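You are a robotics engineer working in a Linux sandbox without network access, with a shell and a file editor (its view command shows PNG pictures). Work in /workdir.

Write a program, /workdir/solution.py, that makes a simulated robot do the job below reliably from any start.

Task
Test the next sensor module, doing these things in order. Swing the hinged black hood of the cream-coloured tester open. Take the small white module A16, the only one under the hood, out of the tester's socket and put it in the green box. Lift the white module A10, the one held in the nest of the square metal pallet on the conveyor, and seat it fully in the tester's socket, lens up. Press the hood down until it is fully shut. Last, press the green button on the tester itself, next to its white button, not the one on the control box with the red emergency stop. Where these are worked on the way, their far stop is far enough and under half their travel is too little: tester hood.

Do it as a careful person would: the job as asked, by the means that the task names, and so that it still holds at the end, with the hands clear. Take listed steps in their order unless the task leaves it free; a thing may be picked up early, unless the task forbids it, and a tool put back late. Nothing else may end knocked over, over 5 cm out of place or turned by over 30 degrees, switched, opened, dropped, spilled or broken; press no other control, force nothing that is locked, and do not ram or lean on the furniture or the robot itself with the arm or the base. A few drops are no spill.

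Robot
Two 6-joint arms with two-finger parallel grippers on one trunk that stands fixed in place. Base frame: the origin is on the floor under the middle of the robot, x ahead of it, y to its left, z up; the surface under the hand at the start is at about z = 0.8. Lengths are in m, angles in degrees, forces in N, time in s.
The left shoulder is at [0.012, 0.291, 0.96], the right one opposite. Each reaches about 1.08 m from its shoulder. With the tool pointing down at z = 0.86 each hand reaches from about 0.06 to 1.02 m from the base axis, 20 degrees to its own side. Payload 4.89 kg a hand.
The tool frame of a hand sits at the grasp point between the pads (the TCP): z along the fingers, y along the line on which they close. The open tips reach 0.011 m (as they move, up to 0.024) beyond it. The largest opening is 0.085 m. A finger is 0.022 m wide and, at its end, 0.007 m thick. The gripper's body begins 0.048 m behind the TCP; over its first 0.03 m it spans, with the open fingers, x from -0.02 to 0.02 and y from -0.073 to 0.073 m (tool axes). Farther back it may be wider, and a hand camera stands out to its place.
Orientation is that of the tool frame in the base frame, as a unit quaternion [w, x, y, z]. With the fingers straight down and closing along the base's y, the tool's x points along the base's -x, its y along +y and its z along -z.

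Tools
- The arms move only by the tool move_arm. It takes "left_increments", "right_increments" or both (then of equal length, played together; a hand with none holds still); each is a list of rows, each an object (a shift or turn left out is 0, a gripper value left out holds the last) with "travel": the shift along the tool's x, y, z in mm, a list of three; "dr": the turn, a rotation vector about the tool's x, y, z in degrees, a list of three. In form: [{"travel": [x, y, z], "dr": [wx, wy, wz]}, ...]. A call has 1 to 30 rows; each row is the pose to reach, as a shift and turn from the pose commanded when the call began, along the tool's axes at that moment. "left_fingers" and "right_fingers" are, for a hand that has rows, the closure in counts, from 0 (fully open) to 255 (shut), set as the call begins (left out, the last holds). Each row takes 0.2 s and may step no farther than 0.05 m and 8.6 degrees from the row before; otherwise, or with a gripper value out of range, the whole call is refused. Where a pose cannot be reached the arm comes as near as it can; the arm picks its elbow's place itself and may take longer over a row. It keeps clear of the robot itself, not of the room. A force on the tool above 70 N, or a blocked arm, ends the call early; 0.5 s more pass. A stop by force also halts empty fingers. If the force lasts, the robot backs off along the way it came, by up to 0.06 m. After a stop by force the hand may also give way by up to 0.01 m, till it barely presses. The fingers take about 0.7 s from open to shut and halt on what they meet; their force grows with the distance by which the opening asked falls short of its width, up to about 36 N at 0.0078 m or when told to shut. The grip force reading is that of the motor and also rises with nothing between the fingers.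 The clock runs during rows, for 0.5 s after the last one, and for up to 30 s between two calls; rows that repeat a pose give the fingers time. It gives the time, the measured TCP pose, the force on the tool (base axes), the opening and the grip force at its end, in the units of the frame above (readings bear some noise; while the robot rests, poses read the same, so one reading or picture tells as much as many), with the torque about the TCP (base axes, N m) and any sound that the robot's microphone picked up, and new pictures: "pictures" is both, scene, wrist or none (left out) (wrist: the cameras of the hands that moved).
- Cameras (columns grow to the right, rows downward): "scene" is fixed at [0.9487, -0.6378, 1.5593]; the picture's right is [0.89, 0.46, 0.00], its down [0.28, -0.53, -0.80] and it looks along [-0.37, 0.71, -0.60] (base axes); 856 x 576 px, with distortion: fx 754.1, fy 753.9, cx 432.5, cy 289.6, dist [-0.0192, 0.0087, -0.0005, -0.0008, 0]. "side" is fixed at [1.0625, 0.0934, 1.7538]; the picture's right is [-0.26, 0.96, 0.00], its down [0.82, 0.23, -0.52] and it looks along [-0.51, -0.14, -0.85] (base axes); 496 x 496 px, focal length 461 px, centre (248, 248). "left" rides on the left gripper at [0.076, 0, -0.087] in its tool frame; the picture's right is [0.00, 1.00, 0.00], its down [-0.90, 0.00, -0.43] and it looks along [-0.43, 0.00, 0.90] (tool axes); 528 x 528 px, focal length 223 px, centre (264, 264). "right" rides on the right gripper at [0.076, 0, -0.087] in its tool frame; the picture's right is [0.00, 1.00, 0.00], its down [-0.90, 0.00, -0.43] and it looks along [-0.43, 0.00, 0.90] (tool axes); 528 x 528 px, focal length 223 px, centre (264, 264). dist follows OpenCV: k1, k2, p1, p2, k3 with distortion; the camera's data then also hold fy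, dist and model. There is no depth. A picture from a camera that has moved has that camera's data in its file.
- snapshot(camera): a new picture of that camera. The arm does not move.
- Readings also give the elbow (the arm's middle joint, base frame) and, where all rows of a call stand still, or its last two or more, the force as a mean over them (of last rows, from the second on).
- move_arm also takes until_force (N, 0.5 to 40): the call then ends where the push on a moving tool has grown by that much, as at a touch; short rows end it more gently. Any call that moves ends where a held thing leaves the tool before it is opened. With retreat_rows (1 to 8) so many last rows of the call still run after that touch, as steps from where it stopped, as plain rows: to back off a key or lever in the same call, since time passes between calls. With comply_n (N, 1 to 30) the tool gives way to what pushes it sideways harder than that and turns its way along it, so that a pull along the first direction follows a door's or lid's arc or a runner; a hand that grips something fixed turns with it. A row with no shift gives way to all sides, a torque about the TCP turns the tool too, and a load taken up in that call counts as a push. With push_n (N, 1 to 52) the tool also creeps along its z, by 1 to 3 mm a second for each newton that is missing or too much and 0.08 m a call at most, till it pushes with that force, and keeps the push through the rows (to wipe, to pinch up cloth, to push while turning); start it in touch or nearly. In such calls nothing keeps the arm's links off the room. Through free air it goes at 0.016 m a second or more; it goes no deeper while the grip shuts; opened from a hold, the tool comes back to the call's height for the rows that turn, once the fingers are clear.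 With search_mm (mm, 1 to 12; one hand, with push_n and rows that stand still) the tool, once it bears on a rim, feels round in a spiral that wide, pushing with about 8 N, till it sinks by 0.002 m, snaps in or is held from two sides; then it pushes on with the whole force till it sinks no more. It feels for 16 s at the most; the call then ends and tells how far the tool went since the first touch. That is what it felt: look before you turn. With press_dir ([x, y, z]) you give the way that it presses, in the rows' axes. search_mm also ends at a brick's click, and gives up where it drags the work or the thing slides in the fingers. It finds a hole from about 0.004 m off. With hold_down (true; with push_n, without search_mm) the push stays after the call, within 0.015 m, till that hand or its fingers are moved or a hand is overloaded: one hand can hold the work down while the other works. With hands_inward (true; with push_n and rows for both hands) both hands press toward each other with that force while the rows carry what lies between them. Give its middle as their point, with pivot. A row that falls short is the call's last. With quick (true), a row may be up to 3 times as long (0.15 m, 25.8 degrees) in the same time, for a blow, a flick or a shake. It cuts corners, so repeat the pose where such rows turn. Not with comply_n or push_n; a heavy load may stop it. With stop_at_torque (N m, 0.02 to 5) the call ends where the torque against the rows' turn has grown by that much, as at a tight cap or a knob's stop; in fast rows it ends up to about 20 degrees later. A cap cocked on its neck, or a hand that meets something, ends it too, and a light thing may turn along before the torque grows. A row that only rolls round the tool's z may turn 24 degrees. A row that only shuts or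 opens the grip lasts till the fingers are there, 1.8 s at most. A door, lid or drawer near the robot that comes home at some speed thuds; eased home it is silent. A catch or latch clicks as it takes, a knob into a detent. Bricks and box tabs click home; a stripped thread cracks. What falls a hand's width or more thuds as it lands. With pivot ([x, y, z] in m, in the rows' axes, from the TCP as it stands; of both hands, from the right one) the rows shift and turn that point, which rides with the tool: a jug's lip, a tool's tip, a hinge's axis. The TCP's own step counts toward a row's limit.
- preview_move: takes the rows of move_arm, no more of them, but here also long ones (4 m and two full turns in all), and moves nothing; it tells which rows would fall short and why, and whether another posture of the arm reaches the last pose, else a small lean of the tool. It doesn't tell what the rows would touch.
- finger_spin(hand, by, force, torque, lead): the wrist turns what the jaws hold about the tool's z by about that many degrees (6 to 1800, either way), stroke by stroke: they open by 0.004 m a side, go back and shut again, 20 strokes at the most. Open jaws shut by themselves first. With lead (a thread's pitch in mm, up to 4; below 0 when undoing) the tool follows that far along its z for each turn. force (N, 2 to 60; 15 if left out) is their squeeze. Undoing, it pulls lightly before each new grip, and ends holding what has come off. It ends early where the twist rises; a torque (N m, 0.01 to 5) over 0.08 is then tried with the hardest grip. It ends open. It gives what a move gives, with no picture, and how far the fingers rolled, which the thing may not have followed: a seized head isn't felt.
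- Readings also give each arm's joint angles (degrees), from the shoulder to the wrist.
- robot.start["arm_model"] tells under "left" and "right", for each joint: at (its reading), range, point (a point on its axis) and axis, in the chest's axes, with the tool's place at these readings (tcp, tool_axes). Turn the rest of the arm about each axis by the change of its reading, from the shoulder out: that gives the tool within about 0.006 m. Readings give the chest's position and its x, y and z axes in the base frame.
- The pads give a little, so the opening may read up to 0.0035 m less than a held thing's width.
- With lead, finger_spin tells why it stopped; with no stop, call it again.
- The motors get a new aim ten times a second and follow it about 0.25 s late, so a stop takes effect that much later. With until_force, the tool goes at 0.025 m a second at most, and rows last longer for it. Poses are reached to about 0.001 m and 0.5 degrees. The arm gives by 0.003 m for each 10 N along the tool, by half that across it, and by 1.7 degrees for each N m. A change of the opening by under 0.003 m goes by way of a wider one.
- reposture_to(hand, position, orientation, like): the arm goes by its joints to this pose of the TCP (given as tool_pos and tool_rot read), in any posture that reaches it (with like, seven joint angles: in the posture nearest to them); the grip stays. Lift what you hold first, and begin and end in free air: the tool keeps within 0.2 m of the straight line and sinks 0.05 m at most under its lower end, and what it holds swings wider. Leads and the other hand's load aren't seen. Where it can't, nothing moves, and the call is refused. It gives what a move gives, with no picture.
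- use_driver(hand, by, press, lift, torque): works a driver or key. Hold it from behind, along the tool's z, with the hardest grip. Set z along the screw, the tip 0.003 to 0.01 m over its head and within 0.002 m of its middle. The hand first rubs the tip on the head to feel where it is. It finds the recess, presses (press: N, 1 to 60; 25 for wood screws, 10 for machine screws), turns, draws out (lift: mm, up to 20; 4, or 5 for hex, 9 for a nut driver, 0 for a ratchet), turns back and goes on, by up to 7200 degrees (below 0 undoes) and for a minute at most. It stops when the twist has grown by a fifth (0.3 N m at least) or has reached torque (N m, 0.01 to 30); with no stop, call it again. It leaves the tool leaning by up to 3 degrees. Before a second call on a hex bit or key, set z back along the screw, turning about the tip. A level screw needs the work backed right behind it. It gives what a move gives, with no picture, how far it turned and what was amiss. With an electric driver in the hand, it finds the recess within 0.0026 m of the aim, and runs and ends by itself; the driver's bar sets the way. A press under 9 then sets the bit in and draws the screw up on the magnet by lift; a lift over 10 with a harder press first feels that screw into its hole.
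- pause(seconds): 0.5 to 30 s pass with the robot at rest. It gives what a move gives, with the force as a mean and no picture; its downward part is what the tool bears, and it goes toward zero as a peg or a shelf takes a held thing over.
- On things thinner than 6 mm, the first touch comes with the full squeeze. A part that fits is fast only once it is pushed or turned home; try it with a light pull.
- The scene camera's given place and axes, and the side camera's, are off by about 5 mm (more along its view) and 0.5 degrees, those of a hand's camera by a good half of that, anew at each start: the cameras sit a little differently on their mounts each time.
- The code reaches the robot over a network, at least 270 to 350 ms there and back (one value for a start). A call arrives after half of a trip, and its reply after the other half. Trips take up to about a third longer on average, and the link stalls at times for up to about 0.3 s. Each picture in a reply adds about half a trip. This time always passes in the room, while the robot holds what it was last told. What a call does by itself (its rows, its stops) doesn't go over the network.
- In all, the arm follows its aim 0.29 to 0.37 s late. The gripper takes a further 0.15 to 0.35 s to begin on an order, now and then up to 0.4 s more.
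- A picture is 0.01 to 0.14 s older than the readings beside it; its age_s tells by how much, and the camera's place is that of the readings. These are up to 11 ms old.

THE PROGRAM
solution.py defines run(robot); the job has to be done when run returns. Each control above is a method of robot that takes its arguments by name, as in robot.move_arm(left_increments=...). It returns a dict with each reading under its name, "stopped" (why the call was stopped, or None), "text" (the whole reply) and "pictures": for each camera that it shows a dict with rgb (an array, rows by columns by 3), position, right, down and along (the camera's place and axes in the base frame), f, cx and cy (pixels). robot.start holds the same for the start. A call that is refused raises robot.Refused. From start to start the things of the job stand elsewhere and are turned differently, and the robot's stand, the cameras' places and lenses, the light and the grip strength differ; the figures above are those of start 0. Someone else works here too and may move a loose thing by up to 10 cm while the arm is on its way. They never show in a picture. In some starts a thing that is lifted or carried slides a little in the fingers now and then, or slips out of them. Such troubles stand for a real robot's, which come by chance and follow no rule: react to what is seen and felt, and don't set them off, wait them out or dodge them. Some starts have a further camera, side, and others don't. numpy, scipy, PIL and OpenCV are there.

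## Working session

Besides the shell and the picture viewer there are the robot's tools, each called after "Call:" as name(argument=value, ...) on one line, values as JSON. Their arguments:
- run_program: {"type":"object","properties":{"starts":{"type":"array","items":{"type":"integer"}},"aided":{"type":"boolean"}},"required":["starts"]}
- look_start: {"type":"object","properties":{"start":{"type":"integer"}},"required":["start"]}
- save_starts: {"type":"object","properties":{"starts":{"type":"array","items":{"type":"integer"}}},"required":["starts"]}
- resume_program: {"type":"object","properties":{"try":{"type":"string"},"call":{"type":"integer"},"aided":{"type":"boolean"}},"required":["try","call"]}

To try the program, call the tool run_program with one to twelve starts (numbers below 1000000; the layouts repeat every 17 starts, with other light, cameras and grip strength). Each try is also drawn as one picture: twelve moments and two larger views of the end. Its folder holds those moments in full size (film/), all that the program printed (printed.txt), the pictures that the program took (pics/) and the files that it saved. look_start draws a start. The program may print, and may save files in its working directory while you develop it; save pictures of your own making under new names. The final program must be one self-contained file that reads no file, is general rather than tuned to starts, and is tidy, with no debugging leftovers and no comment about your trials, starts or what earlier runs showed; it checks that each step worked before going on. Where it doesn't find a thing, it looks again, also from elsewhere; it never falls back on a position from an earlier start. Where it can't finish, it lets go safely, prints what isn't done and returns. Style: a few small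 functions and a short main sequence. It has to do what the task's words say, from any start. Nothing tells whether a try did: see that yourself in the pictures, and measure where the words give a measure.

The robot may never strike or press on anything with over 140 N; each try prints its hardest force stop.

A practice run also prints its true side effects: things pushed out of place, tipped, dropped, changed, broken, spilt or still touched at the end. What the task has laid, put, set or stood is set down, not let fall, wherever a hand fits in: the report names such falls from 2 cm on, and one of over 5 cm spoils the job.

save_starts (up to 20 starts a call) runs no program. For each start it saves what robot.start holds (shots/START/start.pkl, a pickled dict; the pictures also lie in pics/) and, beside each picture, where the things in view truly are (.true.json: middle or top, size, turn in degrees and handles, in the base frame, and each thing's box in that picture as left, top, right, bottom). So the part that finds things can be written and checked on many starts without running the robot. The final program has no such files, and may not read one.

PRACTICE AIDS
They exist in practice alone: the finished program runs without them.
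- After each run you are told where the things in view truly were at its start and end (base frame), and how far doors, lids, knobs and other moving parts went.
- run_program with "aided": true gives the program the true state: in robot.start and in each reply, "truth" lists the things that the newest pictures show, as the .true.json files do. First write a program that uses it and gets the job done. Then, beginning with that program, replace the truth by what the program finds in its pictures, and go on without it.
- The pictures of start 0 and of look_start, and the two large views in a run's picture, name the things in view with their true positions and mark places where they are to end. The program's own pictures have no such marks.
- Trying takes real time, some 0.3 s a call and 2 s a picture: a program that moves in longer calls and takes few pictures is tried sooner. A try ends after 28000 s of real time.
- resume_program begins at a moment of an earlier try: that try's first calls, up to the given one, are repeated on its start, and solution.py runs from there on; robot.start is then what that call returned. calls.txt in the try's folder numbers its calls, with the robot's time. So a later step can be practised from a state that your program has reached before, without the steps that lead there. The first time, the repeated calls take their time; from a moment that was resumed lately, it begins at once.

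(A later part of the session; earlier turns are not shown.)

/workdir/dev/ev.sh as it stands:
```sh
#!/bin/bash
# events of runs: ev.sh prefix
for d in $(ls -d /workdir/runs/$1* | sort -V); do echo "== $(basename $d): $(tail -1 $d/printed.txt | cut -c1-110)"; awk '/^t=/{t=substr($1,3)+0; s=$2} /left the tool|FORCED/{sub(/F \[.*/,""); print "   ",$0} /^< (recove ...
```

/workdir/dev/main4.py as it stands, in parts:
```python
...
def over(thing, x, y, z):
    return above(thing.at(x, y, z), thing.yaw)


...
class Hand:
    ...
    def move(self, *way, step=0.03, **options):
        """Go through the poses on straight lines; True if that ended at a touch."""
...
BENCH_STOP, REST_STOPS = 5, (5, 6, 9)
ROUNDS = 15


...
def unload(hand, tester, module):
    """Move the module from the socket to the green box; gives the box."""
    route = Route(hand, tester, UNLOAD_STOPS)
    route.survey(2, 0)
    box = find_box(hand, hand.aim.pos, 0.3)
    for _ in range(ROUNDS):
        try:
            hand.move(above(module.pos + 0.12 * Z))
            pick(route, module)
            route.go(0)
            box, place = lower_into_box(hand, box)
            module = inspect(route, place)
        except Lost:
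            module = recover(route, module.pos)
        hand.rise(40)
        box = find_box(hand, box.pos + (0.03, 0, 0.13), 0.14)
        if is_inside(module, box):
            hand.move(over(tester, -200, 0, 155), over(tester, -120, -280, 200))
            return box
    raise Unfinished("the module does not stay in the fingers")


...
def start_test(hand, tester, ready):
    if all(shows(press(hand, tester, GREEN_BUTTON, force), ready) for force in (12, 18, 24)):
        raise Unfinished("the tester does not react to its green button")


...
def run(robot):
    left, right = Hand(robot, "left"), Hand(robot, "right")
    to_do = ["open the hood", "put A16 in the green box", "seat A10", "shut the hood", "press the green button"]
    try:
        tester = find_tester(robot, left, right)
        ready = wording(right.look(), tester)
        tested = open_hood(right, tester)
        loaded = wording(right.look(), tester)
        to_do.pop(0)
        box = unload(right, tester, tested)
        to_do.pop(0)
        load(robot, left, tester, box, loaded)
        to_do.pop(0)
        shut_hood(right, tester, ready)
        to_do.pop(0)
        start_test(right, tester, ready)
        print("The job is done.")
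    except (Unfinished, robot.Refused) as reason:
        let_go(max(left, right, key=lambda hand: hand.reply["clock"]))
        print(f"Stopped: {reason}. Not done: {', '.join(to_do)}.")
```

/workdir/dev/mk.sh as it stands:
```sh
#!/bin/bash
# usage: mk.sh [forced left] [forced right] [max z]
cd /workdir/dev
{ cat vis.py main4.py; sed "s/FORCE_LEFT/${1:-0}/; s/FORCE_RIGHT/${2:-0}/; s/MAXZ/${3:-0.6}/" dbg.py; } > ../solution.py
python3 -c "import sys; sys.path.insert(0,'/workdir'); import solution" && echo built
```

Call:
run_program(starts=[10,12,13,19,21,22,23,25], aided=true)

```text
start 10: the program ran to its end; ended at 275 s after 112 calls; force stops 0; side effects: none; picture: runs/012_start10/film.png
truly, at the start (base frame, m): tester hood middle [0.618, -0.055, 0.868], turned to -0.0 degrees (shut 0.0, open 105.0); green pass box middle [0.391, 0.062, 0.817], turned 150.0 degrees; sensor module middle [0.839, 0.318, 0.963], turned -90.0 degrees; tester socket top [0.622, -0.055, 0.844], turned -90.0 degrees; test button middle [0.492, -0.105, 0.843], slid to -0.0 (shut 0.0, open 0.003); nest switch middle [0.545, -0.2, 0.861], turned to 0.0 degrees (shut 0.0, open 90.0); emergency stop button middle [0.51, -0.322, 0.881], slid to 0.0 (shut 0.0, open 0.007); return button middle [0.494, -0.202, 0.855], slid to -0.0 (shut 0.0, open 0.003); feed button middle [0.494, -0.255, 0.855], slid to -0.0 (shut 0.0, open 0.003); main switch middle [0.6, -0.322, 0.862], turned to 90.0 degrees (shut 0.0, open 90.0); store button middle [0.492, -0.072, 0.843], slid to -0.0 (shut 0.0, open 0.003); trim dial middle [0.5, -0.018, 0.849], turned to 0.0 degrees (shut -90.0, open 90.0); sensor module middle [0.517, 0.181, 0.819], turned -89.0 degrees; sensor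 module middle [0.518, 0.127, 0.819], turned -89.0 degrees; sensor module middle [0.571, 0.183, 0.819], turned -89.0 degrees; sensor module middle [0.519, 0.073, 0.819], turned -89.0 degrees
truly, at the end (base frame, m): tester hood middle [0.618, -0.055, 0.868], turned to -0.0 degrees (shut 0.0, open 105.0); sensor module middle [0.393, 0.062, 0.818], turned -90.0 degrees; green pass box middle [0.391, 0.062, 0.817], turned 150.0 degrees; sensor module middle [0.622, -0.054, 0.858], turned -91.0 degrees; tester socket top [0.622, -0.055, 0.844], turned -90.0 degrees; test button middle [0.492, -0.105, 0.843], slid to -0.0 (shut 0.0, open 0.003); trim dial middle [0.5, -0.018, 0.849], turned to 0.0 degrees (shut -90.0, open 90.0); store button middle [0.492, -0.072, 0.843], slid to -0.0 (shut 0.0, open 0.003); nest switch middle [0.545, -0.2, 0.861], turned to 0.0 degrees (shut 0.0, open 90.0); return button middle [0.494, -0.202, 0.855], slid to -0.0 (shut 0.0, open 0.003); sensor module middle [0.519, 0.073, 0.819], turned -89.0 degrees; feed button middle [0.494, -0.255, 0.855], slid to -0.0 (shut 0.0, open 0.003); sensor module middle [0.518, 0.127, 0.819], turned -89.0 degrees; black module tray middle [0.545, 0.128, 0.807], turned -89.0 degrees; sensor module middle [0.571, 0.183, 0.819], turned -89.0 degrees; sensor module middle [0.517, 0.181, 0.819], turned -89.0 degrees
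truly, parts that move: tester hood turns from 0 (shut) to 105 (open) degrees: -0 at the start, -0 to 105 on the way, -0 at the end; test button slides from 0 (shut) to 3 (open) mm: -0 at the start, -0 to 2.5 on the way, -0 at the end; nest switch turns from 0 (shut) to 90 (open) degrees: 0 at the start, 0 to 0 on the way, 0 at the end; emergency stop button slides from 0 (shut) to 7 (open) mm: 0 at the start, 0 to 0 on the way, 0 at the end; return button slides from 0 (shut) to 3 (open) mm: -0 at the start, -0 to -0 on the way, -0 at the end; feed button slides from 0 (shut) to 3 (open) mm: -0 at the start, -0 to -0 on the way, -0 at the end; main switch turns from 0 (shut) to 90 (open) degrees: 90 at the start, 90 to 90 on the way, 90 at the end; store button slides from 0 (shut) to 3 (open) mm: -0 at the start, -0 to -0 on the way, -0 at the end
The job is done.

start 12: the program ran to its end; ended at 259 s after 109 calls; force stops 0; side effects: none; picture: runs/012_start12/film.png
truly, at the start (base frame, m): tester hood middle [0.618, -0.055, 0.868], turned to -0.0 degrees (shut 0.0, open 105.0); green pass box middle [0.312, -0.067, 0.817], turned 95.0 degrees; sensor module middle [0.839, 0.318, 0.963], turned -90.0 degrees; tester socket top [0.622, -0.055, 0.844], turned -90.0 degrees; test button middle [0.492, -0.105, 0.843], slid to -0.0 (shut 0.0, open 0.003); emergency stop button middle [0.51, -0.322, 0.881], slid to 0.0 (shut 0.0, open 0.007); nest switch middle [0.545, -0.2, 0.861], turned to 0.0 degrees (shut 0.0, open 90.0); main switch middle [0.6, -0.322, 0.862], turned to 90.0 degrees (shut 0.0, open 90.0); feed button middle [0.494, -0.255, 0.855], slid to -0.0 (shut 0.0, open 0.003); return button middle [0.494, -0.202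, 0.855], slid to -0.0 (shut 0.0, open 0.003); sensor module middle [0.518, 0.127, 0.819], turned -89.0 degrees; sensor module middle [0.517, 0.181, 0.819], turned -89.0 degrees; trim dial middle [0.5, -0.018, 0.849], turned to 0.0 degrees (shut -90.0, open 90.0); sensor module middle [0.519, 0.073, 0.819], turned -89.0 degrees; sensor module middle [0.571, 0.183, 0.819], turned -89.0 degrees; black module tray middle [0.545, 0.128, 0.807], turned -89.0 degrees
truly, at the end (base frame, m): tester hood middle [0.618, -0.055, 0.868], turned to -0.0 degrees (shut 0.0, open 105.0); green pass box middle [0.312, -0.067, 0.817], turned 95.0 degrees; sensor module middle [0.622, -0.054, 0.858], turned -90.0 degrees; tester socket top [0.622, -0.055, 0.844], turned -90.0 degrees; test button middle [0.492, -0.105, 0.843], slid to -0.0 (shut 0.0, open 0.003); trim dial middle [0.5, -0.018, 0.849], turned to 0.0 degrees (shut -90.0, open 90.0); store button middle [0.492, -0.072, 0.843], slid to -0.0 (shut 0.0, open 0.003); nest switch middle [0.545, -0.2, 0.861], turned to 0.0 degrees (shut 0.0, open 90.0); return button middle [0.494, -0.202, 0.855], slid to -0.0 (shut 0.0, open 0.003); sensor module middle [0.519, 0.073, 0.819], turned -89.0 degrees; feed button middle [0.494, -0.255, 0.855], slid to -0.0 (shut 0.0, open 0.003); sensor module middle [0.518, 0.127, 0.819], turned -89.0 degrees; black module tray middle [0.545, 0.128, 0.807], turned -89.0 degrees; sensor module middle [0.571, 0.183, 0.819], turned -89.0 degrees; sensor module middle [0.517, 0.181, 0.819], turned -89.0 degrees; emergency stop button middle [0.51, -0.322, 0.881], slid to 0.0 (shut 0.0, open 0.007)
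truly, parts that move: tester hood turns from 0 (shut) to 105 (open) degrees: -0 at the start, -0 to 105 on the way, -0 at the end; test button slides from 0 (shut) to 3 (open) mm: -0 at the start, -0 to 2.3 on the way, -0 at the end; emergency stop button slides from 0 (shut) to 7 (open) mm: 0 at the start, 0 to 0 on the way, 0 at the end; nest switch turns from 0 (shut) to 90 (open) degrees: 0 at the start, 0 to 0 on the way, 0 at the end; main switch turns from 0 (shut) to 90 (open) degrees: 90 at the start, 90 to 90 on the way, 90 at the end; feed button slides from 0 (shut) to 3 (open) mm: -0 at the start, -0 to -0 on the way, -0 at the end; return button slides from 0 (shut) to 3 (open) mm: -0 at the start, -0 to -0 on the way, -0 at the end; trim dial turns from -90 (shut) to 90 (open) degrees: 0 at the start, 0 to 0 on the way, 0 at the end
The job is done.

start 13: the program ran to its end; ended at 265 s after 110 calls; force stops 0; side effects: none; picture: runs/012_start13/film.png
truly, at the start (base frame, m): tester hood middle [0.618, -0.005, 0.868], turned to -0.0 degrees (shut 0.0, open 105.0); green pass box middle [0.378, 0.023, 0.817], turned 92.0 degrees; sensor module middle [0.839, 0.368, 0.963], turned -90.0 degrees; tester socket top [0.622, -0.005, 0.844], turned -90.0 degrees; test button middle [0.492, -0.055, 0.843], slid to -0.0 (shut 0.0, open 0.003); emergency stop button middle [0.51, -0.272, 0.881], slid to 0.0 (shut 0.0, open 0.007); trim dial middle [0.5, 0.032, 0.849], turned to 0.0 degrees (shut -90.0, open 90.0); nest switch middle [0.545, -0.15, 0.861], turned to 0.0 degrees (shut 0.0, open 90.0); feed button middle [0.494, -0.205, 0.855], slid to -0.0 (shut 0.0, open 0.003); return button middle [0.494, -0.152, 0.855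], slid to -0.0 (shut 0.0, open 0.003); sensor module middle [0.518, 0.177, 0.819], turned -89.0 degrees; sensor module middle [0.519, 0.123, 0.819], turned -89.0 degrees; sensor module middle [0.517, 0.231, 0.819], turned -89.0 degrees; main switch middle [0.6, -0.272, 0.862], turned to 90.0 degrees (shut 0.0, open 90.0); black module tray middle [0.545, 0.178, 0.807], turned -89.0 degrees; store button middle [0.492, -0.022, 0.843], slid to -0.0 (shut 0.0, open 0.003)
truly, at the end (base frame, m): tester hood middle [0.618, -0.005, 0.868], turned to -0.0 degrees (shut 0.0, open 105.0); sensor module middle [0.378, 0.023, 0.818], turned -90.0 degrees; green pass box middle [0.378, 0.023, 0.817], turned 92.0 degrees; sensor module middle [0.622, -0.006, 0.858], turned -90.0 degrees; tester socket top [0.622, -0.005, 0.844], turned -90.0 degrees; test button middle [0.492, -0.055, 0.843], slid to -0.0 (shut 0.0, open 0.003); trim dial middle [0.5, 0.032, 0.849], turned to 0.0 degrees (shut -90.0, open 90.0); store button middle [0.492, -0.022, 0.843], slid to -0.0 (shut 0.0, open 0.003); nest switch middle [0.545, -0.15, 0.861], turned to 0.0 degrees (shut 0.0, open 90.0); return button middle [0.494, -0.152, 0.855], slid to -0.0 (shut 0.0, open 0.003); sensor module middle [0.519, 0.123, 0.819], turned -89.0 degrees; feed button middle [0.494, -0.205, 0.855], slid to -0.0 (shut 0.0, open 0.003); sensor module middle [0.518, 0.177, 0.819], turned -89.0 degrees; black module tray middle [0.545, 0.178, 0.807], turned -89.0 degrees; sensor module middle [0.571, 0.233, 0.819], turned -89.0 degrees; sensor module middle [0.517, 0.231, 0.819], turned -89.0 degrees
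truly, parts that move: tester hood turns from 0 (shut) to 105 (open) degrees: -0 at the start, -0 to 105 on the way, -0 at the end; test button slides from 0 (shut) to 3 (open) mm: -0 at the start, -0 to 2.4 on the way, -0 at the end; emergency stop button slides from 0 (shut) to 7 (open) mm: 0 at the start, 0 to 0 on the way, 0 at the end; trim dial turns from -90 (shut) to 90 (open) degrees: 0 at the start, 0 to 0 on the way, 0 at the end; nest switch turns from 0 (shut) to 90 (open) degrees: 0 at the start, 0 to 0 on the way, 0 at the end; feed button slides from 0 (shut) to 3 (open) mm: -0 at the start, -0 to -0 on the way, -0 at the end; return button slides from 0 (shut) to 3 (open) mm: -0 at the start, -0 to -0 on the way, -0 at the end; main switch turns from 0 (shut) to 90 (open) degrees: 90 at the start, 90 to 90 on the way, 90 at the end
The job is done.

start 19: the program ran to its end; ended at 259 s after 111 calls; force stops 0; side effects: none; picture: runs/012_start19/film.png
truly, at the start (base frame, m): tester hood middle [0.618, -0.055, 0.868], turned to -0.0 degrees (shut 0.0, open 105.0); green pass box middle [0.234, 0.016, 0.817], turned -20.0 degrees; sensor module middle [0.839, 0.318, 0.963], turned -90.0 degrees; tester socket top [0.622, -0.055, 0.844], turned -90.0 degrees; test button middle [0.492, -0.105, 0.843], slid to -0.0 (shut 0.0, open 0.003); emergency stop button middle [0.51, -0.322, 0.881], slid to 0.0 (shut 0.0, open 0.007); feed button middle [0.494, -0.255, 0.855], slid to -0.0 (shut 0.0, open 0.003); nest switch middle [0.545, -0.2, 0.861], turned to 0.0 degrees (shut 0.0, open 90.0); sensor module middle [0.517, 0.181, 0.819], turned -89.0 degrees; return button middle [0.494, -0.202, 0.855], slid to -0.0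 (shut 0.0, open 0.003); sensor module middle [0.518, 0.127, 0.819], turned -89.0 degrees; main switch middle [0.6, -0.322, 0.862], turned to 90.0 degrees (shut 0.0, open 90.0); sensor module middle [0.571, 0.183, 0.819], turned -89.0 degrees; sensor module middle [0.519, 0.073, 0.819], turned -89.0 degrees; black module tray middle [0.545, 0.128, 0.807], turned -89.0 degrees; trim dial middle [0.5, -0.018, 0.849], turned to 0.0 degrees (shut -90.0, open 90.0)
truly, at the end (base frame, m): tester hood middle [0.618, -0.055, 0.868], turned to -0.0 degrees (shut 0.0, open 105.0); green pass box middle [0.234, 0.016, 0.817], turned -20.0 degrees; sensor module middle [0.621, -0.055, 0.858], turned -90.0 degrees; tester socket top [0.622, -0.055, 0.844], turned -90.0 degrees; test button middle [0.492, -0.105, 0.843], slid to -0.0 (shut 0.0, open 0.003); trim dial middle [0.5, -0.018, 0.849], turned to 0.0 degrees (shut -90.0, open 90.0); store button middle [0.492, -0.072, 0.843], slid to -0.0 (shut 0.0, open 0.003); nest switch middle [0.545, -0.2, 0.861], turned to 0.0 degrees (shut 0.0, open 90.0); return button middle [0.494, -0.202, 0.855], slid to -0.0 (shut 0.0, open 0.003); sensor module middle [0.519, 0.073, 0.819], turned -89.0 degrees; feed button middle [0.494, -0.255, 0.855], slid to -0.0 (shut 0.0, open 0.003); sensor module middle [0.518, 0.127, 0.819], turned -89.0 degrees; black module tray middle [0.545, 0.128, 0.807], turned -89.0 degrees; sensor module middle [0.571, 0.183, 0.819], turned -89.0 degrees; sensor module middle [0.517, 0.181, 0.819], turned -89.0 degrees; emergency stop button middle [0.51, -0.322, 0.881], slid to 0.0 (shut 0.0, open 0.007)
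truly, parts that move: tester hood turns from 0 (shut) to 105 (open) degrees: -0 at the start, -0 to 105 on the way, -0 at the end; test button slides from 0 (shut) to 3 (open) mm: -0 at the start, -0 to 2.3 on the way, -0 at the end; emergency stop button slides from 0 (shut) to 7 (open) mm: 0 at the start, 0 to 0 on the way, 0 at the end; feed button slides from 0 (shut) to 3 (open) mm: -0 at the start, -0 to -0 on the way, -0 at the end; nest switch turns from 0 (shut) to 90 (open) degrees: 0 at the start, 0 to 0 on the way, 0 at the end; return button slides from 0 (shut) to 3 (open) mm: -0 at the start, -0 to -0 on the way, -0 at the end; main switch turns from 0 (shut) to 90 (open) degrees: 90 at the start, 90 to 90 on the way, 90 at the end; trim dial turns from -90 (shut) to 90 (open) degrees: 0 at the start, 0 to 0 on the way, 0 at the end
The job is done.

start 21: the program ran to its end; ended at 255 s after 106 calls; force stops 0; side effects: none; picture: runs/012_start21/film.png
truly, at the start (base frame, m): tester hood middle [0.668, -0.105, 0.868], turned to -0.0 degrees (shut 0.0, open 105.0); green pass box middle [0.294, -0.023, 0.817], turned -51.0 degrees; sensor module middle [0.889, 0.268, 0.963], turned -90.0 degrees; tester socket top [0.672, -0.105, 0.844], turned -90.0 degrees; test button middle [0.542, -0.155, 0.843], slid to -0.0 (shut 0.0, open 0.003); sensor module middle [0.568, 0.077, 0.819], turned -89.0 degrees; sensor module middle [0.567, 0.131, 0.819], turned -89.0 degrees; trim dial middle [0.55, -0.068, 0.849], turned to 0.0 degrees (shut -90.0, open 90.0); sensor module middle [0.569, 0.023, 0.819], turned -89.0 degrees; black module tray middle [0.595, 0.078, 0.807], turned -89.0 degrees; sensor module middle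 [0.621, 0.133, 0.819], turned -89.0 degrees; emergency stop button middle [0.56, -0.372, 0.881], slid to 0.0 (shut 0.0, open 0.007); return button middle [0.544, -0.252, 0.855], slid to -0.0 (shut 0.0, open 0.003); feed button middle [0.544, -0.305, 0.855], slid to -0.0 (shut 0.0, open 0.003); store button middle [0.542, -0.122, 0.843], slid to -0.0 (shut 0.0, open 0.003); nest switch middle [0.595, -0.25, 0.861], turned to 0.0 degrees (shut 0.0, open 90.0)
truly, at the end (base frame, m): tester hood middle [0.668, -0.105, 0.868], turned to -0.0 degrees (shut 0.0, open 105.0); sensor module middle [0.294, -0.022, 0.818], turned -90.0 degrees; green pass box middle [0.294, -0.023, 0.817], turned -51.0 degrees; sensor module middle [0.672, -0.105, 0.858], turned -90.0 degrees; tester socket top [0.672, -0.105, 0.844], turned -90.0 degrees; test button middle [0.542, -0.155, 0.843], slid to -0.0 (shut 0.0, open 0.003); trim dial middle [0.55, -0.068, 0.849], turned to 0.0 degrees (shut -90.0, open 90.0); store button middle [0.542, -0.122, 0.843], slid to -0.0 (shut 0.0, open 0.003); nest switch middle [0.595, -0.25, 0.861], turned to 0.0 degrees (shut 0.0, open 90.0); return button middle [0.544, -0.252, 0.855], slid to -0.0 (shut 0.0, open 0.003); sensor module middle [0.569, 0.023, 0.819], turned -89.0 degrees; feed button middle [0.544, -0.305, 0.855], slid to -0.0 (shut 0.0, open 0.003); sensor module middle [0.568, 0.077, 0.819], turned -89.0 degrees; black module tray middle [0.595, 0.078, 0.807], turned -89.0 degrees; sensor module middle [0.621, 0.133, 0.819], turned -89.0 degrees; sensor module middle [0.567, 0.131, 0.819], turned -89.0 degrees
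truly, parts that move: tester hood turns from 0 (shut) to 105 (open) degrees: -0 at the start, -0 to 105 on the way, -0 at the end; test button slides from 0 (shut) to 3 (open) mm: -0 at the start, -0 to 2.3 on the way, -0 at the end; trim dial turns from -90 (shut) to 90 (open) degrees: 0 at the start, 0 to 0 on the way, 0 at the end; emergency stop button slides from 0 (shut) to 7 (open) mm: 0 at the start, 0 to 0 on the way, 0 at the end; return button slides from 0 (shut) to 3 (open) mm: -0 at the start, -0 to -0 on the way, -0 at the end; feed button slides from 0 (shut) to 3 (open) mm: -0 at the start, -0 to -0 on the way, -0 at the end; store button slides from 0 (shut) to 3 (open) mm: -0 at the start, -0 to -0 on the way, -0 at the end; nest switch turns from 0 (shut) to 90 (open) degrees: 0 at the start, 0 to 0 on the way, 0 at the end
The job is done.

start 22: the program ran to its end; ended at 268 s after 106 calls; force stops 0; side effects: none; picture: runs/012_start22/film.png
truly, at the start (base frame, m): tester hood middle [0.668, -0.005, 0.868], turned to -0.0 degrees (shut 0.0, open 105.0); green pass box middle [0.326, -0.032, 0.817], turned 139.0 degrees; sensor module middle [0.889, 0.368, 0.963], turned -90.0 degrees; tester socket top [0.672, -0.005, 0.844], turned -90.0 degrees; test button middle [0.542, -0.055, 0.843], slid to -0.0 (shut 0.0, open 0.003); emergency stop button middle [0.56, -0.272, 0.881], slid to 0.0 (shut 0.0, open 0.007); main switch middle [0.65, -0.272, 0.862], turned to 90.0 degrees (shut 0.0, open 90.0); feed button middle [0.544, -0.205, 0.855], slid to -0.0 (shut 0.0, open 0.003); nest switch middle [0.595, -0.15, 0.861], turned to 0.0 degrees (shut 0.0, open 90.0); return button middle [0.544, -0.152,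 0.855], slid to -0.0 (shut 0.0, open 0.003); sensor module middle [0.567, 0.231, 0.819], turned -89.0 degrees; sensor module middle [0.568, 0.177, 0.819], turned -89.0 degrees; sensor module middle [0.621, 0.233, 0.819], turned -89.0 degrees; sensor module middle [0.569, 0.123, 0.819], turned -89.0 degrees; black module tray middle [0.595, 0.178, 0.807], turned -89.0 degrees; trim dial middle [0.55, 0.032, 0.849], turned to 0.0 degrees (shut -90.0, open 90.0)
truly, at the end (base frame, m): tester hood middle [0.668, -0.005, 0.868], turned to -0.0 degrees (shut 0.0, open 105.0); sensor module middle [0.326, -0.031, 0.818], turned -90.0 degrees; green pass box middle [0.326, -0.032, 0.817], turned 139.0 degrees; sensor module middle [0.671, -0.006, 0.858], turned -90.0 degrees; tester socket top [0.672, -0.005, 0.844], turned -90.0 degrees; test button middle [0.542, -0.055, 0.843], slid to -0.0 (shut 0.0, open 0.003); trim dial middle [0.55, 0.032, 0.849], turned to 0.0 degrees (shut -90.0, open 90.0); store button middle [0.542, -0.022, 0.843], slid to -0.0 (shut 0.0, open 0.003); nest switch middle [0.595, -0.15, 0.861], turned to 0.0 degrees (shut 0.0, open 90.0); return button middle [0.544, -0.152, 0.855], slid to -0.0 (shut 0.0, open 0.003); sensor module middle [0.569, 0.123, 0.819], turned -89.0 degrees; feed button middle [0.544, -0.205, 0.855], slid to -0.0 (shut 0.0, open 0.003); sensor module middle [0.568, 0.177, 0.819], turned -89.0 degrees; black module tray middle [0.595, 0.178, 0.807], turned -89.0 degrees; sensor module middle [0.621, 0.233, 0.819], turned -89.0 degrees; sensor module middle [0.567, 0.231, 0.819], turned -89.0 degrees
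truly, parts that move: tester hood turns from 0 (shut) to 105 (open) degrees: -0 at the start, -0 to 105 on the way, -0 at the end; test button slides from 0 (shut) to 3 (open) mm: -0 at the start, -0 to 2.5 on the way, -0 at the end; emergency stop button slides from 0 (shut) to 7 (open) mm: 0 at the start, 0 to 0 on the way, 0 at the end; main switch turns from 0 (shut) to 90 (open) degrees: 90 at the start, 90 to 90 on the way, 90 at the end; feed button slides from 0 (shut) to 3 (open) mm: -0 at the start, -0 to -0 on the way, -0 at the end; nest switch turns from 0 (shut) to 90 (open) degrees: 0 at the start, 0 to 0 on the way, 0 at the end; return button slides from 0 (shut) to 3 (open) mm: -0 at the start, -0 to -0 on the way, -0 at the end; trim dial turns from -90 (shut) to 90 (open) degrees: 0 at the start, 0 to 0 on the way, 0 at the end
The job is done.

start 23: the program ran to its end; ended at 265 s after 110 calls; force stops 0; side effects: none; picture: runs/012_start23/film.png
truly, at the start (base frame, m): tester hood middle [0.668, -0.105, 0.868], turned to -0.0 degrees (shut 0.0, open 105.0); green pass box middle [0.349, -0.093, 0.817], turned 64.0 degrees; sensor module middle [0.889, 0.268, 0.963], turned -90.0 degrees; tester socket top [0.672, -0.105, 0.844], turned -90.0 degrees; test button middle [0.542, -0.155, 0.843], slid to -0.0 (shut 0.0, open 0.003); emergency stop button middle [0.56, -0.372, 0.881], slid to 0.0 (shut 0.0, open 0.007); nest switch middle [0.595, -0.25, 0.861], turned to 0.0 degrees (shut 0.0, open 90.0); main switch middle [0.65, -0.372, 0.862], turned to 90.0 degrees (shut 0.0, open 90.0); feed button middle [0.544, -0.305, 0.855], slid to -0.0 (shut 0.0, open 0.003); return button middle [0.544, -0.252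, 0.855], slid to -0.0 (shut 0.0, open 0.003); sensor module middle [0.567, 0.131, 0.819], turned -89.0 degrees; sensor module middle [0.568, 0.077, 0.819], turned -89.0 degrees; store button middle [0.542, -0.122, 0.843], slid to -0.0 (shut 0.0, open 0.003); trim dial middle [0.55, -0.068, 0.849], turned to 0.0 degrees (shut -90.0, open 90.0); sensor module middle [0.569, 0.023, 0.819], turned -89.0 degrees; sensor module middle [0.621, 0.133, 0.819], turned -89.0 degrees
truly, at the end (base frame, m): tester hood middle [0.668, -0.105, 0.868], turned to -0.0 degrees (shut 0.0, open 105.0); green pass box middle [0.349, -0.093, 0.817], turned 64.0 degrees; sensor module middle [0.672, -0.105, 0.858], turned -90.0 degrees; tester socket top [0.672, -0.105, 0.844], turned -90.0 degrees; test button middle [0.542, -0.155, 0.843], slid to -0.0 (shut 0.0, open 0.003); trim dial middle [0.55, -0.068, 0.849], turned to 0.0 degrees (shut -90.0, open 90.0); store button middle [0.542, -0.122, 0.843], slid to -0.0 (shut 0.0, open 0.003); nest switch middle [0.595, -0.25, 0.861], turned to 0.0 degrees (shut 0.0, open 90.0); return button middle [0.544, -0.252, 0.855], slid to -0.0 (shut 0.0, open 0.003); sensor module middle [0.569, 0.023, 0.819], turned -89.0 degrees; feed button middle [0.544, -0.305, 0.855], slid to -0.0 (shut 0.0, open 0.003); sensor module middle [0.568, 0.077, 0.819], turned -89.0 degrees; black module tray middle [0.595, 0.078, 0.807], turned -89.0 degrees; sensor module middle [0.621, 0.133, 0.819], turned -89.0 degrees; sensor module middle [0.567, 0.131, 0.819], turned -89.0 degrees; emergency stop button middle [0.56, -0.372, 0.881], slid to 0.0 (shut 0.0, open 0.007)
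truly, parts that move: tester hood turns from 0 (shut) to 105 (open) degrees: -0 at the start, -0 to 105 on the way, -0 at the end; test button slides from 0 (shut) to 3 (open) mm: -0 at the start, -0 to 3 on the way, -0 at the end; emergency stop button slides from 0 (shut) to 7 (open) mm: 0 at the start, 0 to 0 on the way, 0 at the end; nest switch turns from 0 (shut) to 90 (open) degrees: 0 at the start, 0 to 0 on the way, 0 at the end; main switch turns from 0 (shut) to 90 (open) degrees: 90 at the start, 90 to 90 on the way, 90 at the end; feed button slides from 0 (shut) to 3 (open) mm: -0 at the start, -0 to -0 on the way, -0 at the end; return button slides from 0 (shut) to 3 (open) mm: -0 at the start, -0 to -0 on the way, -0 at the end; store button slides from 0 (shut) to 3 (open) mm: -0 at the start, -0 to -0 on the way, -0 at the end
The job is done.

start 25: the program ran to its end; ended at 268 s after 109 calls; force stops 0; side effects: none; picture: runs/012_start25/film.png
truly, at the start (base frame, m): tester hood middle [0.618, -0.005, 0.868], turned to -0.0 degrees (shut 0.0, open 105.0); green pass box middle [0.242, 0.018, 0.817], turned -86.0 degrees; sensor module middle [0.839, 0.368, 0.963], turned -90.0 degrees; tester socket top [0.622, -0.005, 0.844], turned -90.0 degrees; test button middle [0.492, -0.055, 0.843], slid to -0.0 (shut 0.0, open 0.003); emergency stop button middle [0.51, -0.272, 0.881], slid to 0.0 (shut 0.0, open 0.007); main switch middle [0.6, -0.272, 0.862], turned to 90.0 degrees (shut 0.0, open 90.0); feed button middle [0.494, -0.205, 0.855], slid to -0.0 (shut 0.0, open 0.003); nest switch middle [0.545, -0.15, 0.861], turned to 0.0 degrees (shut 0.0, open 90.0); return button middle [0.494, -0.152,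 0.855], slid to -0.0 (shut 0.0, open 0.003); sensor module middle [0.518, 0.177, 0.819], turned -89.0 degrees; sensor module middle [0.517, 0.231, 0.819], turned -89.0 degrees; trim dial middle [0.5, 0.032, 0.849], turned to 0.0 degrees (shut -90.0, open 90.0); store button middle [0.492, -0.022, 0.843], slid to -0.0 (shut 0.0, open 0.003); sensor module middle [0.519, 0.123, 0.819], turned -89.0 degrees; red reject box middle [0.534, -0.475, 0.817], turned -93.0 degrees
truly, at the end (base frame, m): tester hood middle [0.618, -0.005, 0.868], turned to -0.0 degrees (shut 0.0, open 105.0); sensor module middle [0.245, 0.018, 0.818], turned -90.0 degrees; green pass box middle [0.242, 0.018, 0.817], turned -86.0 degrees; sensor module middle [0.623, -0.004, 0.858], turned -90.0 degrees; tester socket top [0.622, -0.005, 0.844], turned -90.0 degrees; test button middle [0.492, -0.055, 0.843], slid to -0.0 (shut 0.0, open 0.003); trim dial middle [0.5, 0.032, 0.849], turned to 0.0 degrees (shut -90.0, open 90.0); store button middle [0.492, -0.022, 0.843], slid to -0.0 (shut 0.0, open 0.003); nest switch middle [0.545, -0.15, 0.861], turned to 0.0 degrees (shut 0.0, open 90.0); return button middle [0.494, -0.152, 0.855], slid to -0.0 (shut 0.0, open 0.003); sensor module middle [0.519, 0.123, 0.819], turned -89.0 degrees; feed button middle [0.494, -0.205, 0.855], slid to -0.0 (shut 0.0, open 0.003); sensor module middle [0.518, 0.177, 0.819], turned -89.0 degrees; black module tray middle [0.545, 0.178, 0.807], turned -89.0 degrees; sensor module middle [0.571, 0.233, 0.819], turned -89.0 degrees; emergency stop button middle [0.51, -0.272, 0.881], slid to 0.0 (shut 0.0, open 0.007)
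truly, parts that move: tester hood turns from 0 (shut) to 105 (open) degrees: -0 at the start, -0 to 105 on the way, -0 at the end; test button slides from 0 (shut) to 3 (open) mm: -0 at the start, -0 to 2.4 on the way, -0 at the end; emergency stop button slides from 0 (shut) to 7 (open) mm: 0 at the start, 0 to 0 on the way, 0 at the end; main switch turns from 0 (shut) to 90 (open) degrees: 90 at the start, 90 to 90 on the way, 90 at the end; feed button slides from 0 (shut) to 3 (open) mm: -0 at the start, -0 to -0 on the way, -0 at the end; nest switch turns from 0 (shut) to 90 (open) degrees: 0 at the start, 0 to 0 on the way, 0 at the end; return button slides from 0 (shut) to 3 (open) mm: -0 at the start, -0 to -0 on the way, -0 at the end; trim dial turns from -90 (shut) to 90 (open) degrees: 0 at the start, 0 to 0 on the way, 0 at the end
The job is done.
```

```bash
cd /workdir/dev; ./ev.sh 012; cat /workdir/runs/012_start10/printed.txt | tail -5
```

```text
== 012_start10: The job is done.
== 012_start12: The job is done.
== 012_start13: The job is done.
== 012_start19: The job is done.
== 012_start21: The job is done.
== 012_start22: The job is done.
== 012_start23: The job is done.
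== 012_start25: The job is done.
The job is done.
```

```bash
cd /workdir/dev; for s in 12 19 23; do echo == $s; grep -B4 -A3 '^< inspect' /workdir/runs/012_start$s/log.txt | grep -E 'LOOK|inspect' | cut -c1-200 | head -4; done; ls /workdir/runs/012_start12/ /workdir/runs/012_start12/film | head -80 | tr '\n' ' '
```

```text
== 12
  LOOK 10 [([-45.1, 6.2, 93.5], [0.312, -0.061, 0.818], -88.0, 0)] [([0.312, -0.067, 0.817], 95.0)]
< inspect [ 0.3114 -0.0614  0.818 ] yaw -0.0 tilt 6.0 head -0 score 0.53
  LOOK 11 [([30.8, 5.0, 111.7], [0.312, -0.061, 0.818], -88.0, 0)] [([0.312, -0.067, 0.817], 95.0)]
  LOOK 27 [([265.7, -5.4, 117.9], [0.312, -0.061, 0.818], -88.0, 0), ([-44.3, 1.6, 77.9], [0.622, -0.054, 0.858], -90.0, 0)] [([0.312, -0.067, 0.817], 95.0)]
== 19
  LOOK 10 [([-45.8, -0.3, 77.3], [0.236, 0.015, 0.818], -90.0, 0)] [([0.234, 0.016, 0.817], -20.0)]
< inspect [0.2361 0.0154 0.8173] yaw -0.0 tilt 1.3 head -0 score 0.63
  LOOK 11 [([28.5, -1.0, 112.2], [0.236, 0.015, 0.818], -90.0, 0)] [([0.234, 0.016, 0.817], -20.0)]
  LOOK 27 [([342.0, 71.1, 116.5], [0.236, 0.015, 0.818], -90.0, 0), ([-43.0, 1.1, 76.5], [0.621, -0.055, 0.858], -90.0, 0)] [([0.234, 0.016, 0.817], -20.0)]
== 23
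  LOOK 10 [([-44.6, 0.4, 76.8], [0.351, -0.093, 0.818], -90.0, 0)] [([0.349, -0.093, 0.817], 64.0)]
< inspect [ 0.3514 -0.0921  0.8166] yaw -0.4 tilt 0.6 head -0 score 0.65
  LOOK 11 [([29.4, 0.9, 110.3], [0.351, -0.093, 0.818], -90.0, 0)] [([0.349, -0.093, 0.817], 64.0)]
  LOOK 27 [([276.2, 11.9, 117.3], [0.351, -0.093, 0.818], -90.0, 0), ([-44.8, -0.1, 78.0], [0.672, -0.105, 0.858], -90.0, 0)] [([0.349, -0.093, 0.817], 64.0)]
/workdir/runs/012_start12/: calls.txt film film.png log.txt look00.pkl look01.pkl look02.pkl look03.pkl look04.pkl look05.pkl look06.pkl look07.pkl look08.pkl look09.pkl look10.pkl look11.pkl look12.pkl look13.pkl look14.pkl look15.pkl look16.pkl look17.pkl look18.pkl look19.pkl look20.pkl look21.pkl look22.pkl look23.pkl look24.pkl look25.pkl look26.pkl look27.pkl look28.pkl look29.pkl look30.pkl pics printed.txt solution.py  /workdir/runs/012_start12/film: 00_0s.png 01_17s.png 02_35s.png 03_54s.png 04_77s.png 05_96s.png 06_119s.png 07_136s.png 08_165s.png 09_196s.png 10_221s.png 11_259s.png 
```

View /workdir/runs/012_start12/film.png

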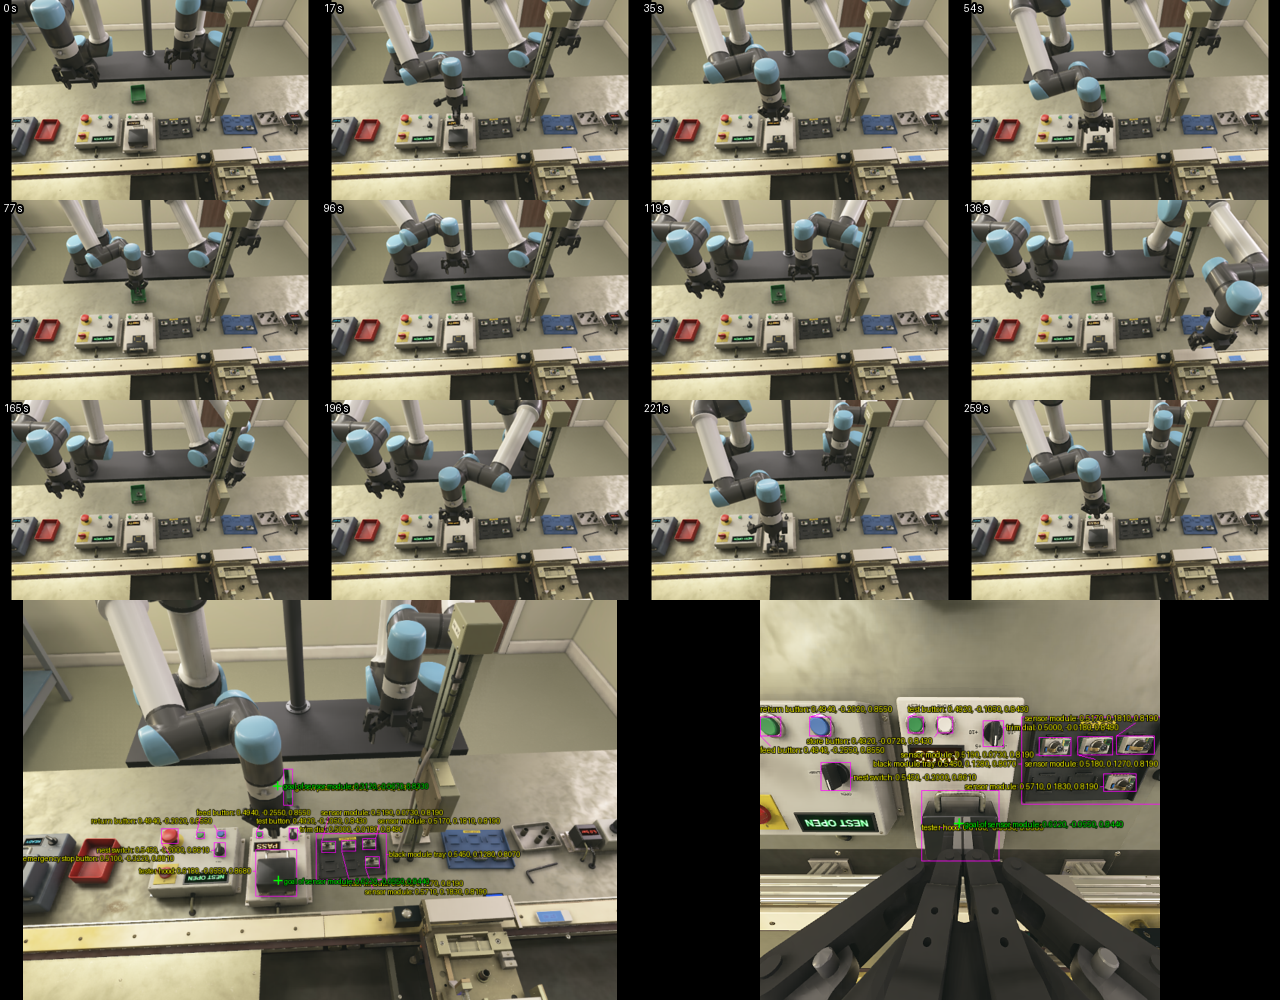

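```bash
cd /workdir/dev; python3 - <<'E'
s=open('main4.py').read()
s=s.replace("hand.move(over(tester, -200, 0, 155), over(tester, -120, -280, 200))","hand.move(over(tester, -200, 0, 155), over(tester, *ASIDE))")
s=s.replace("ROUNDS = 15\n","ASIDE = (-120, -280, 200)\nROUNDS = 15\n")
s=s.replace("""        start_test(right, tester, ready)
""","""        start_test(right, tester, ready)
        to_do.pop(0)
        right.move(over(tester, -60, 0, 200), over(tester, *ASIDE))
""")
open('main4.py','w').write(s)
E
./mk.sh 2 1 0.6
```

```text
built
```

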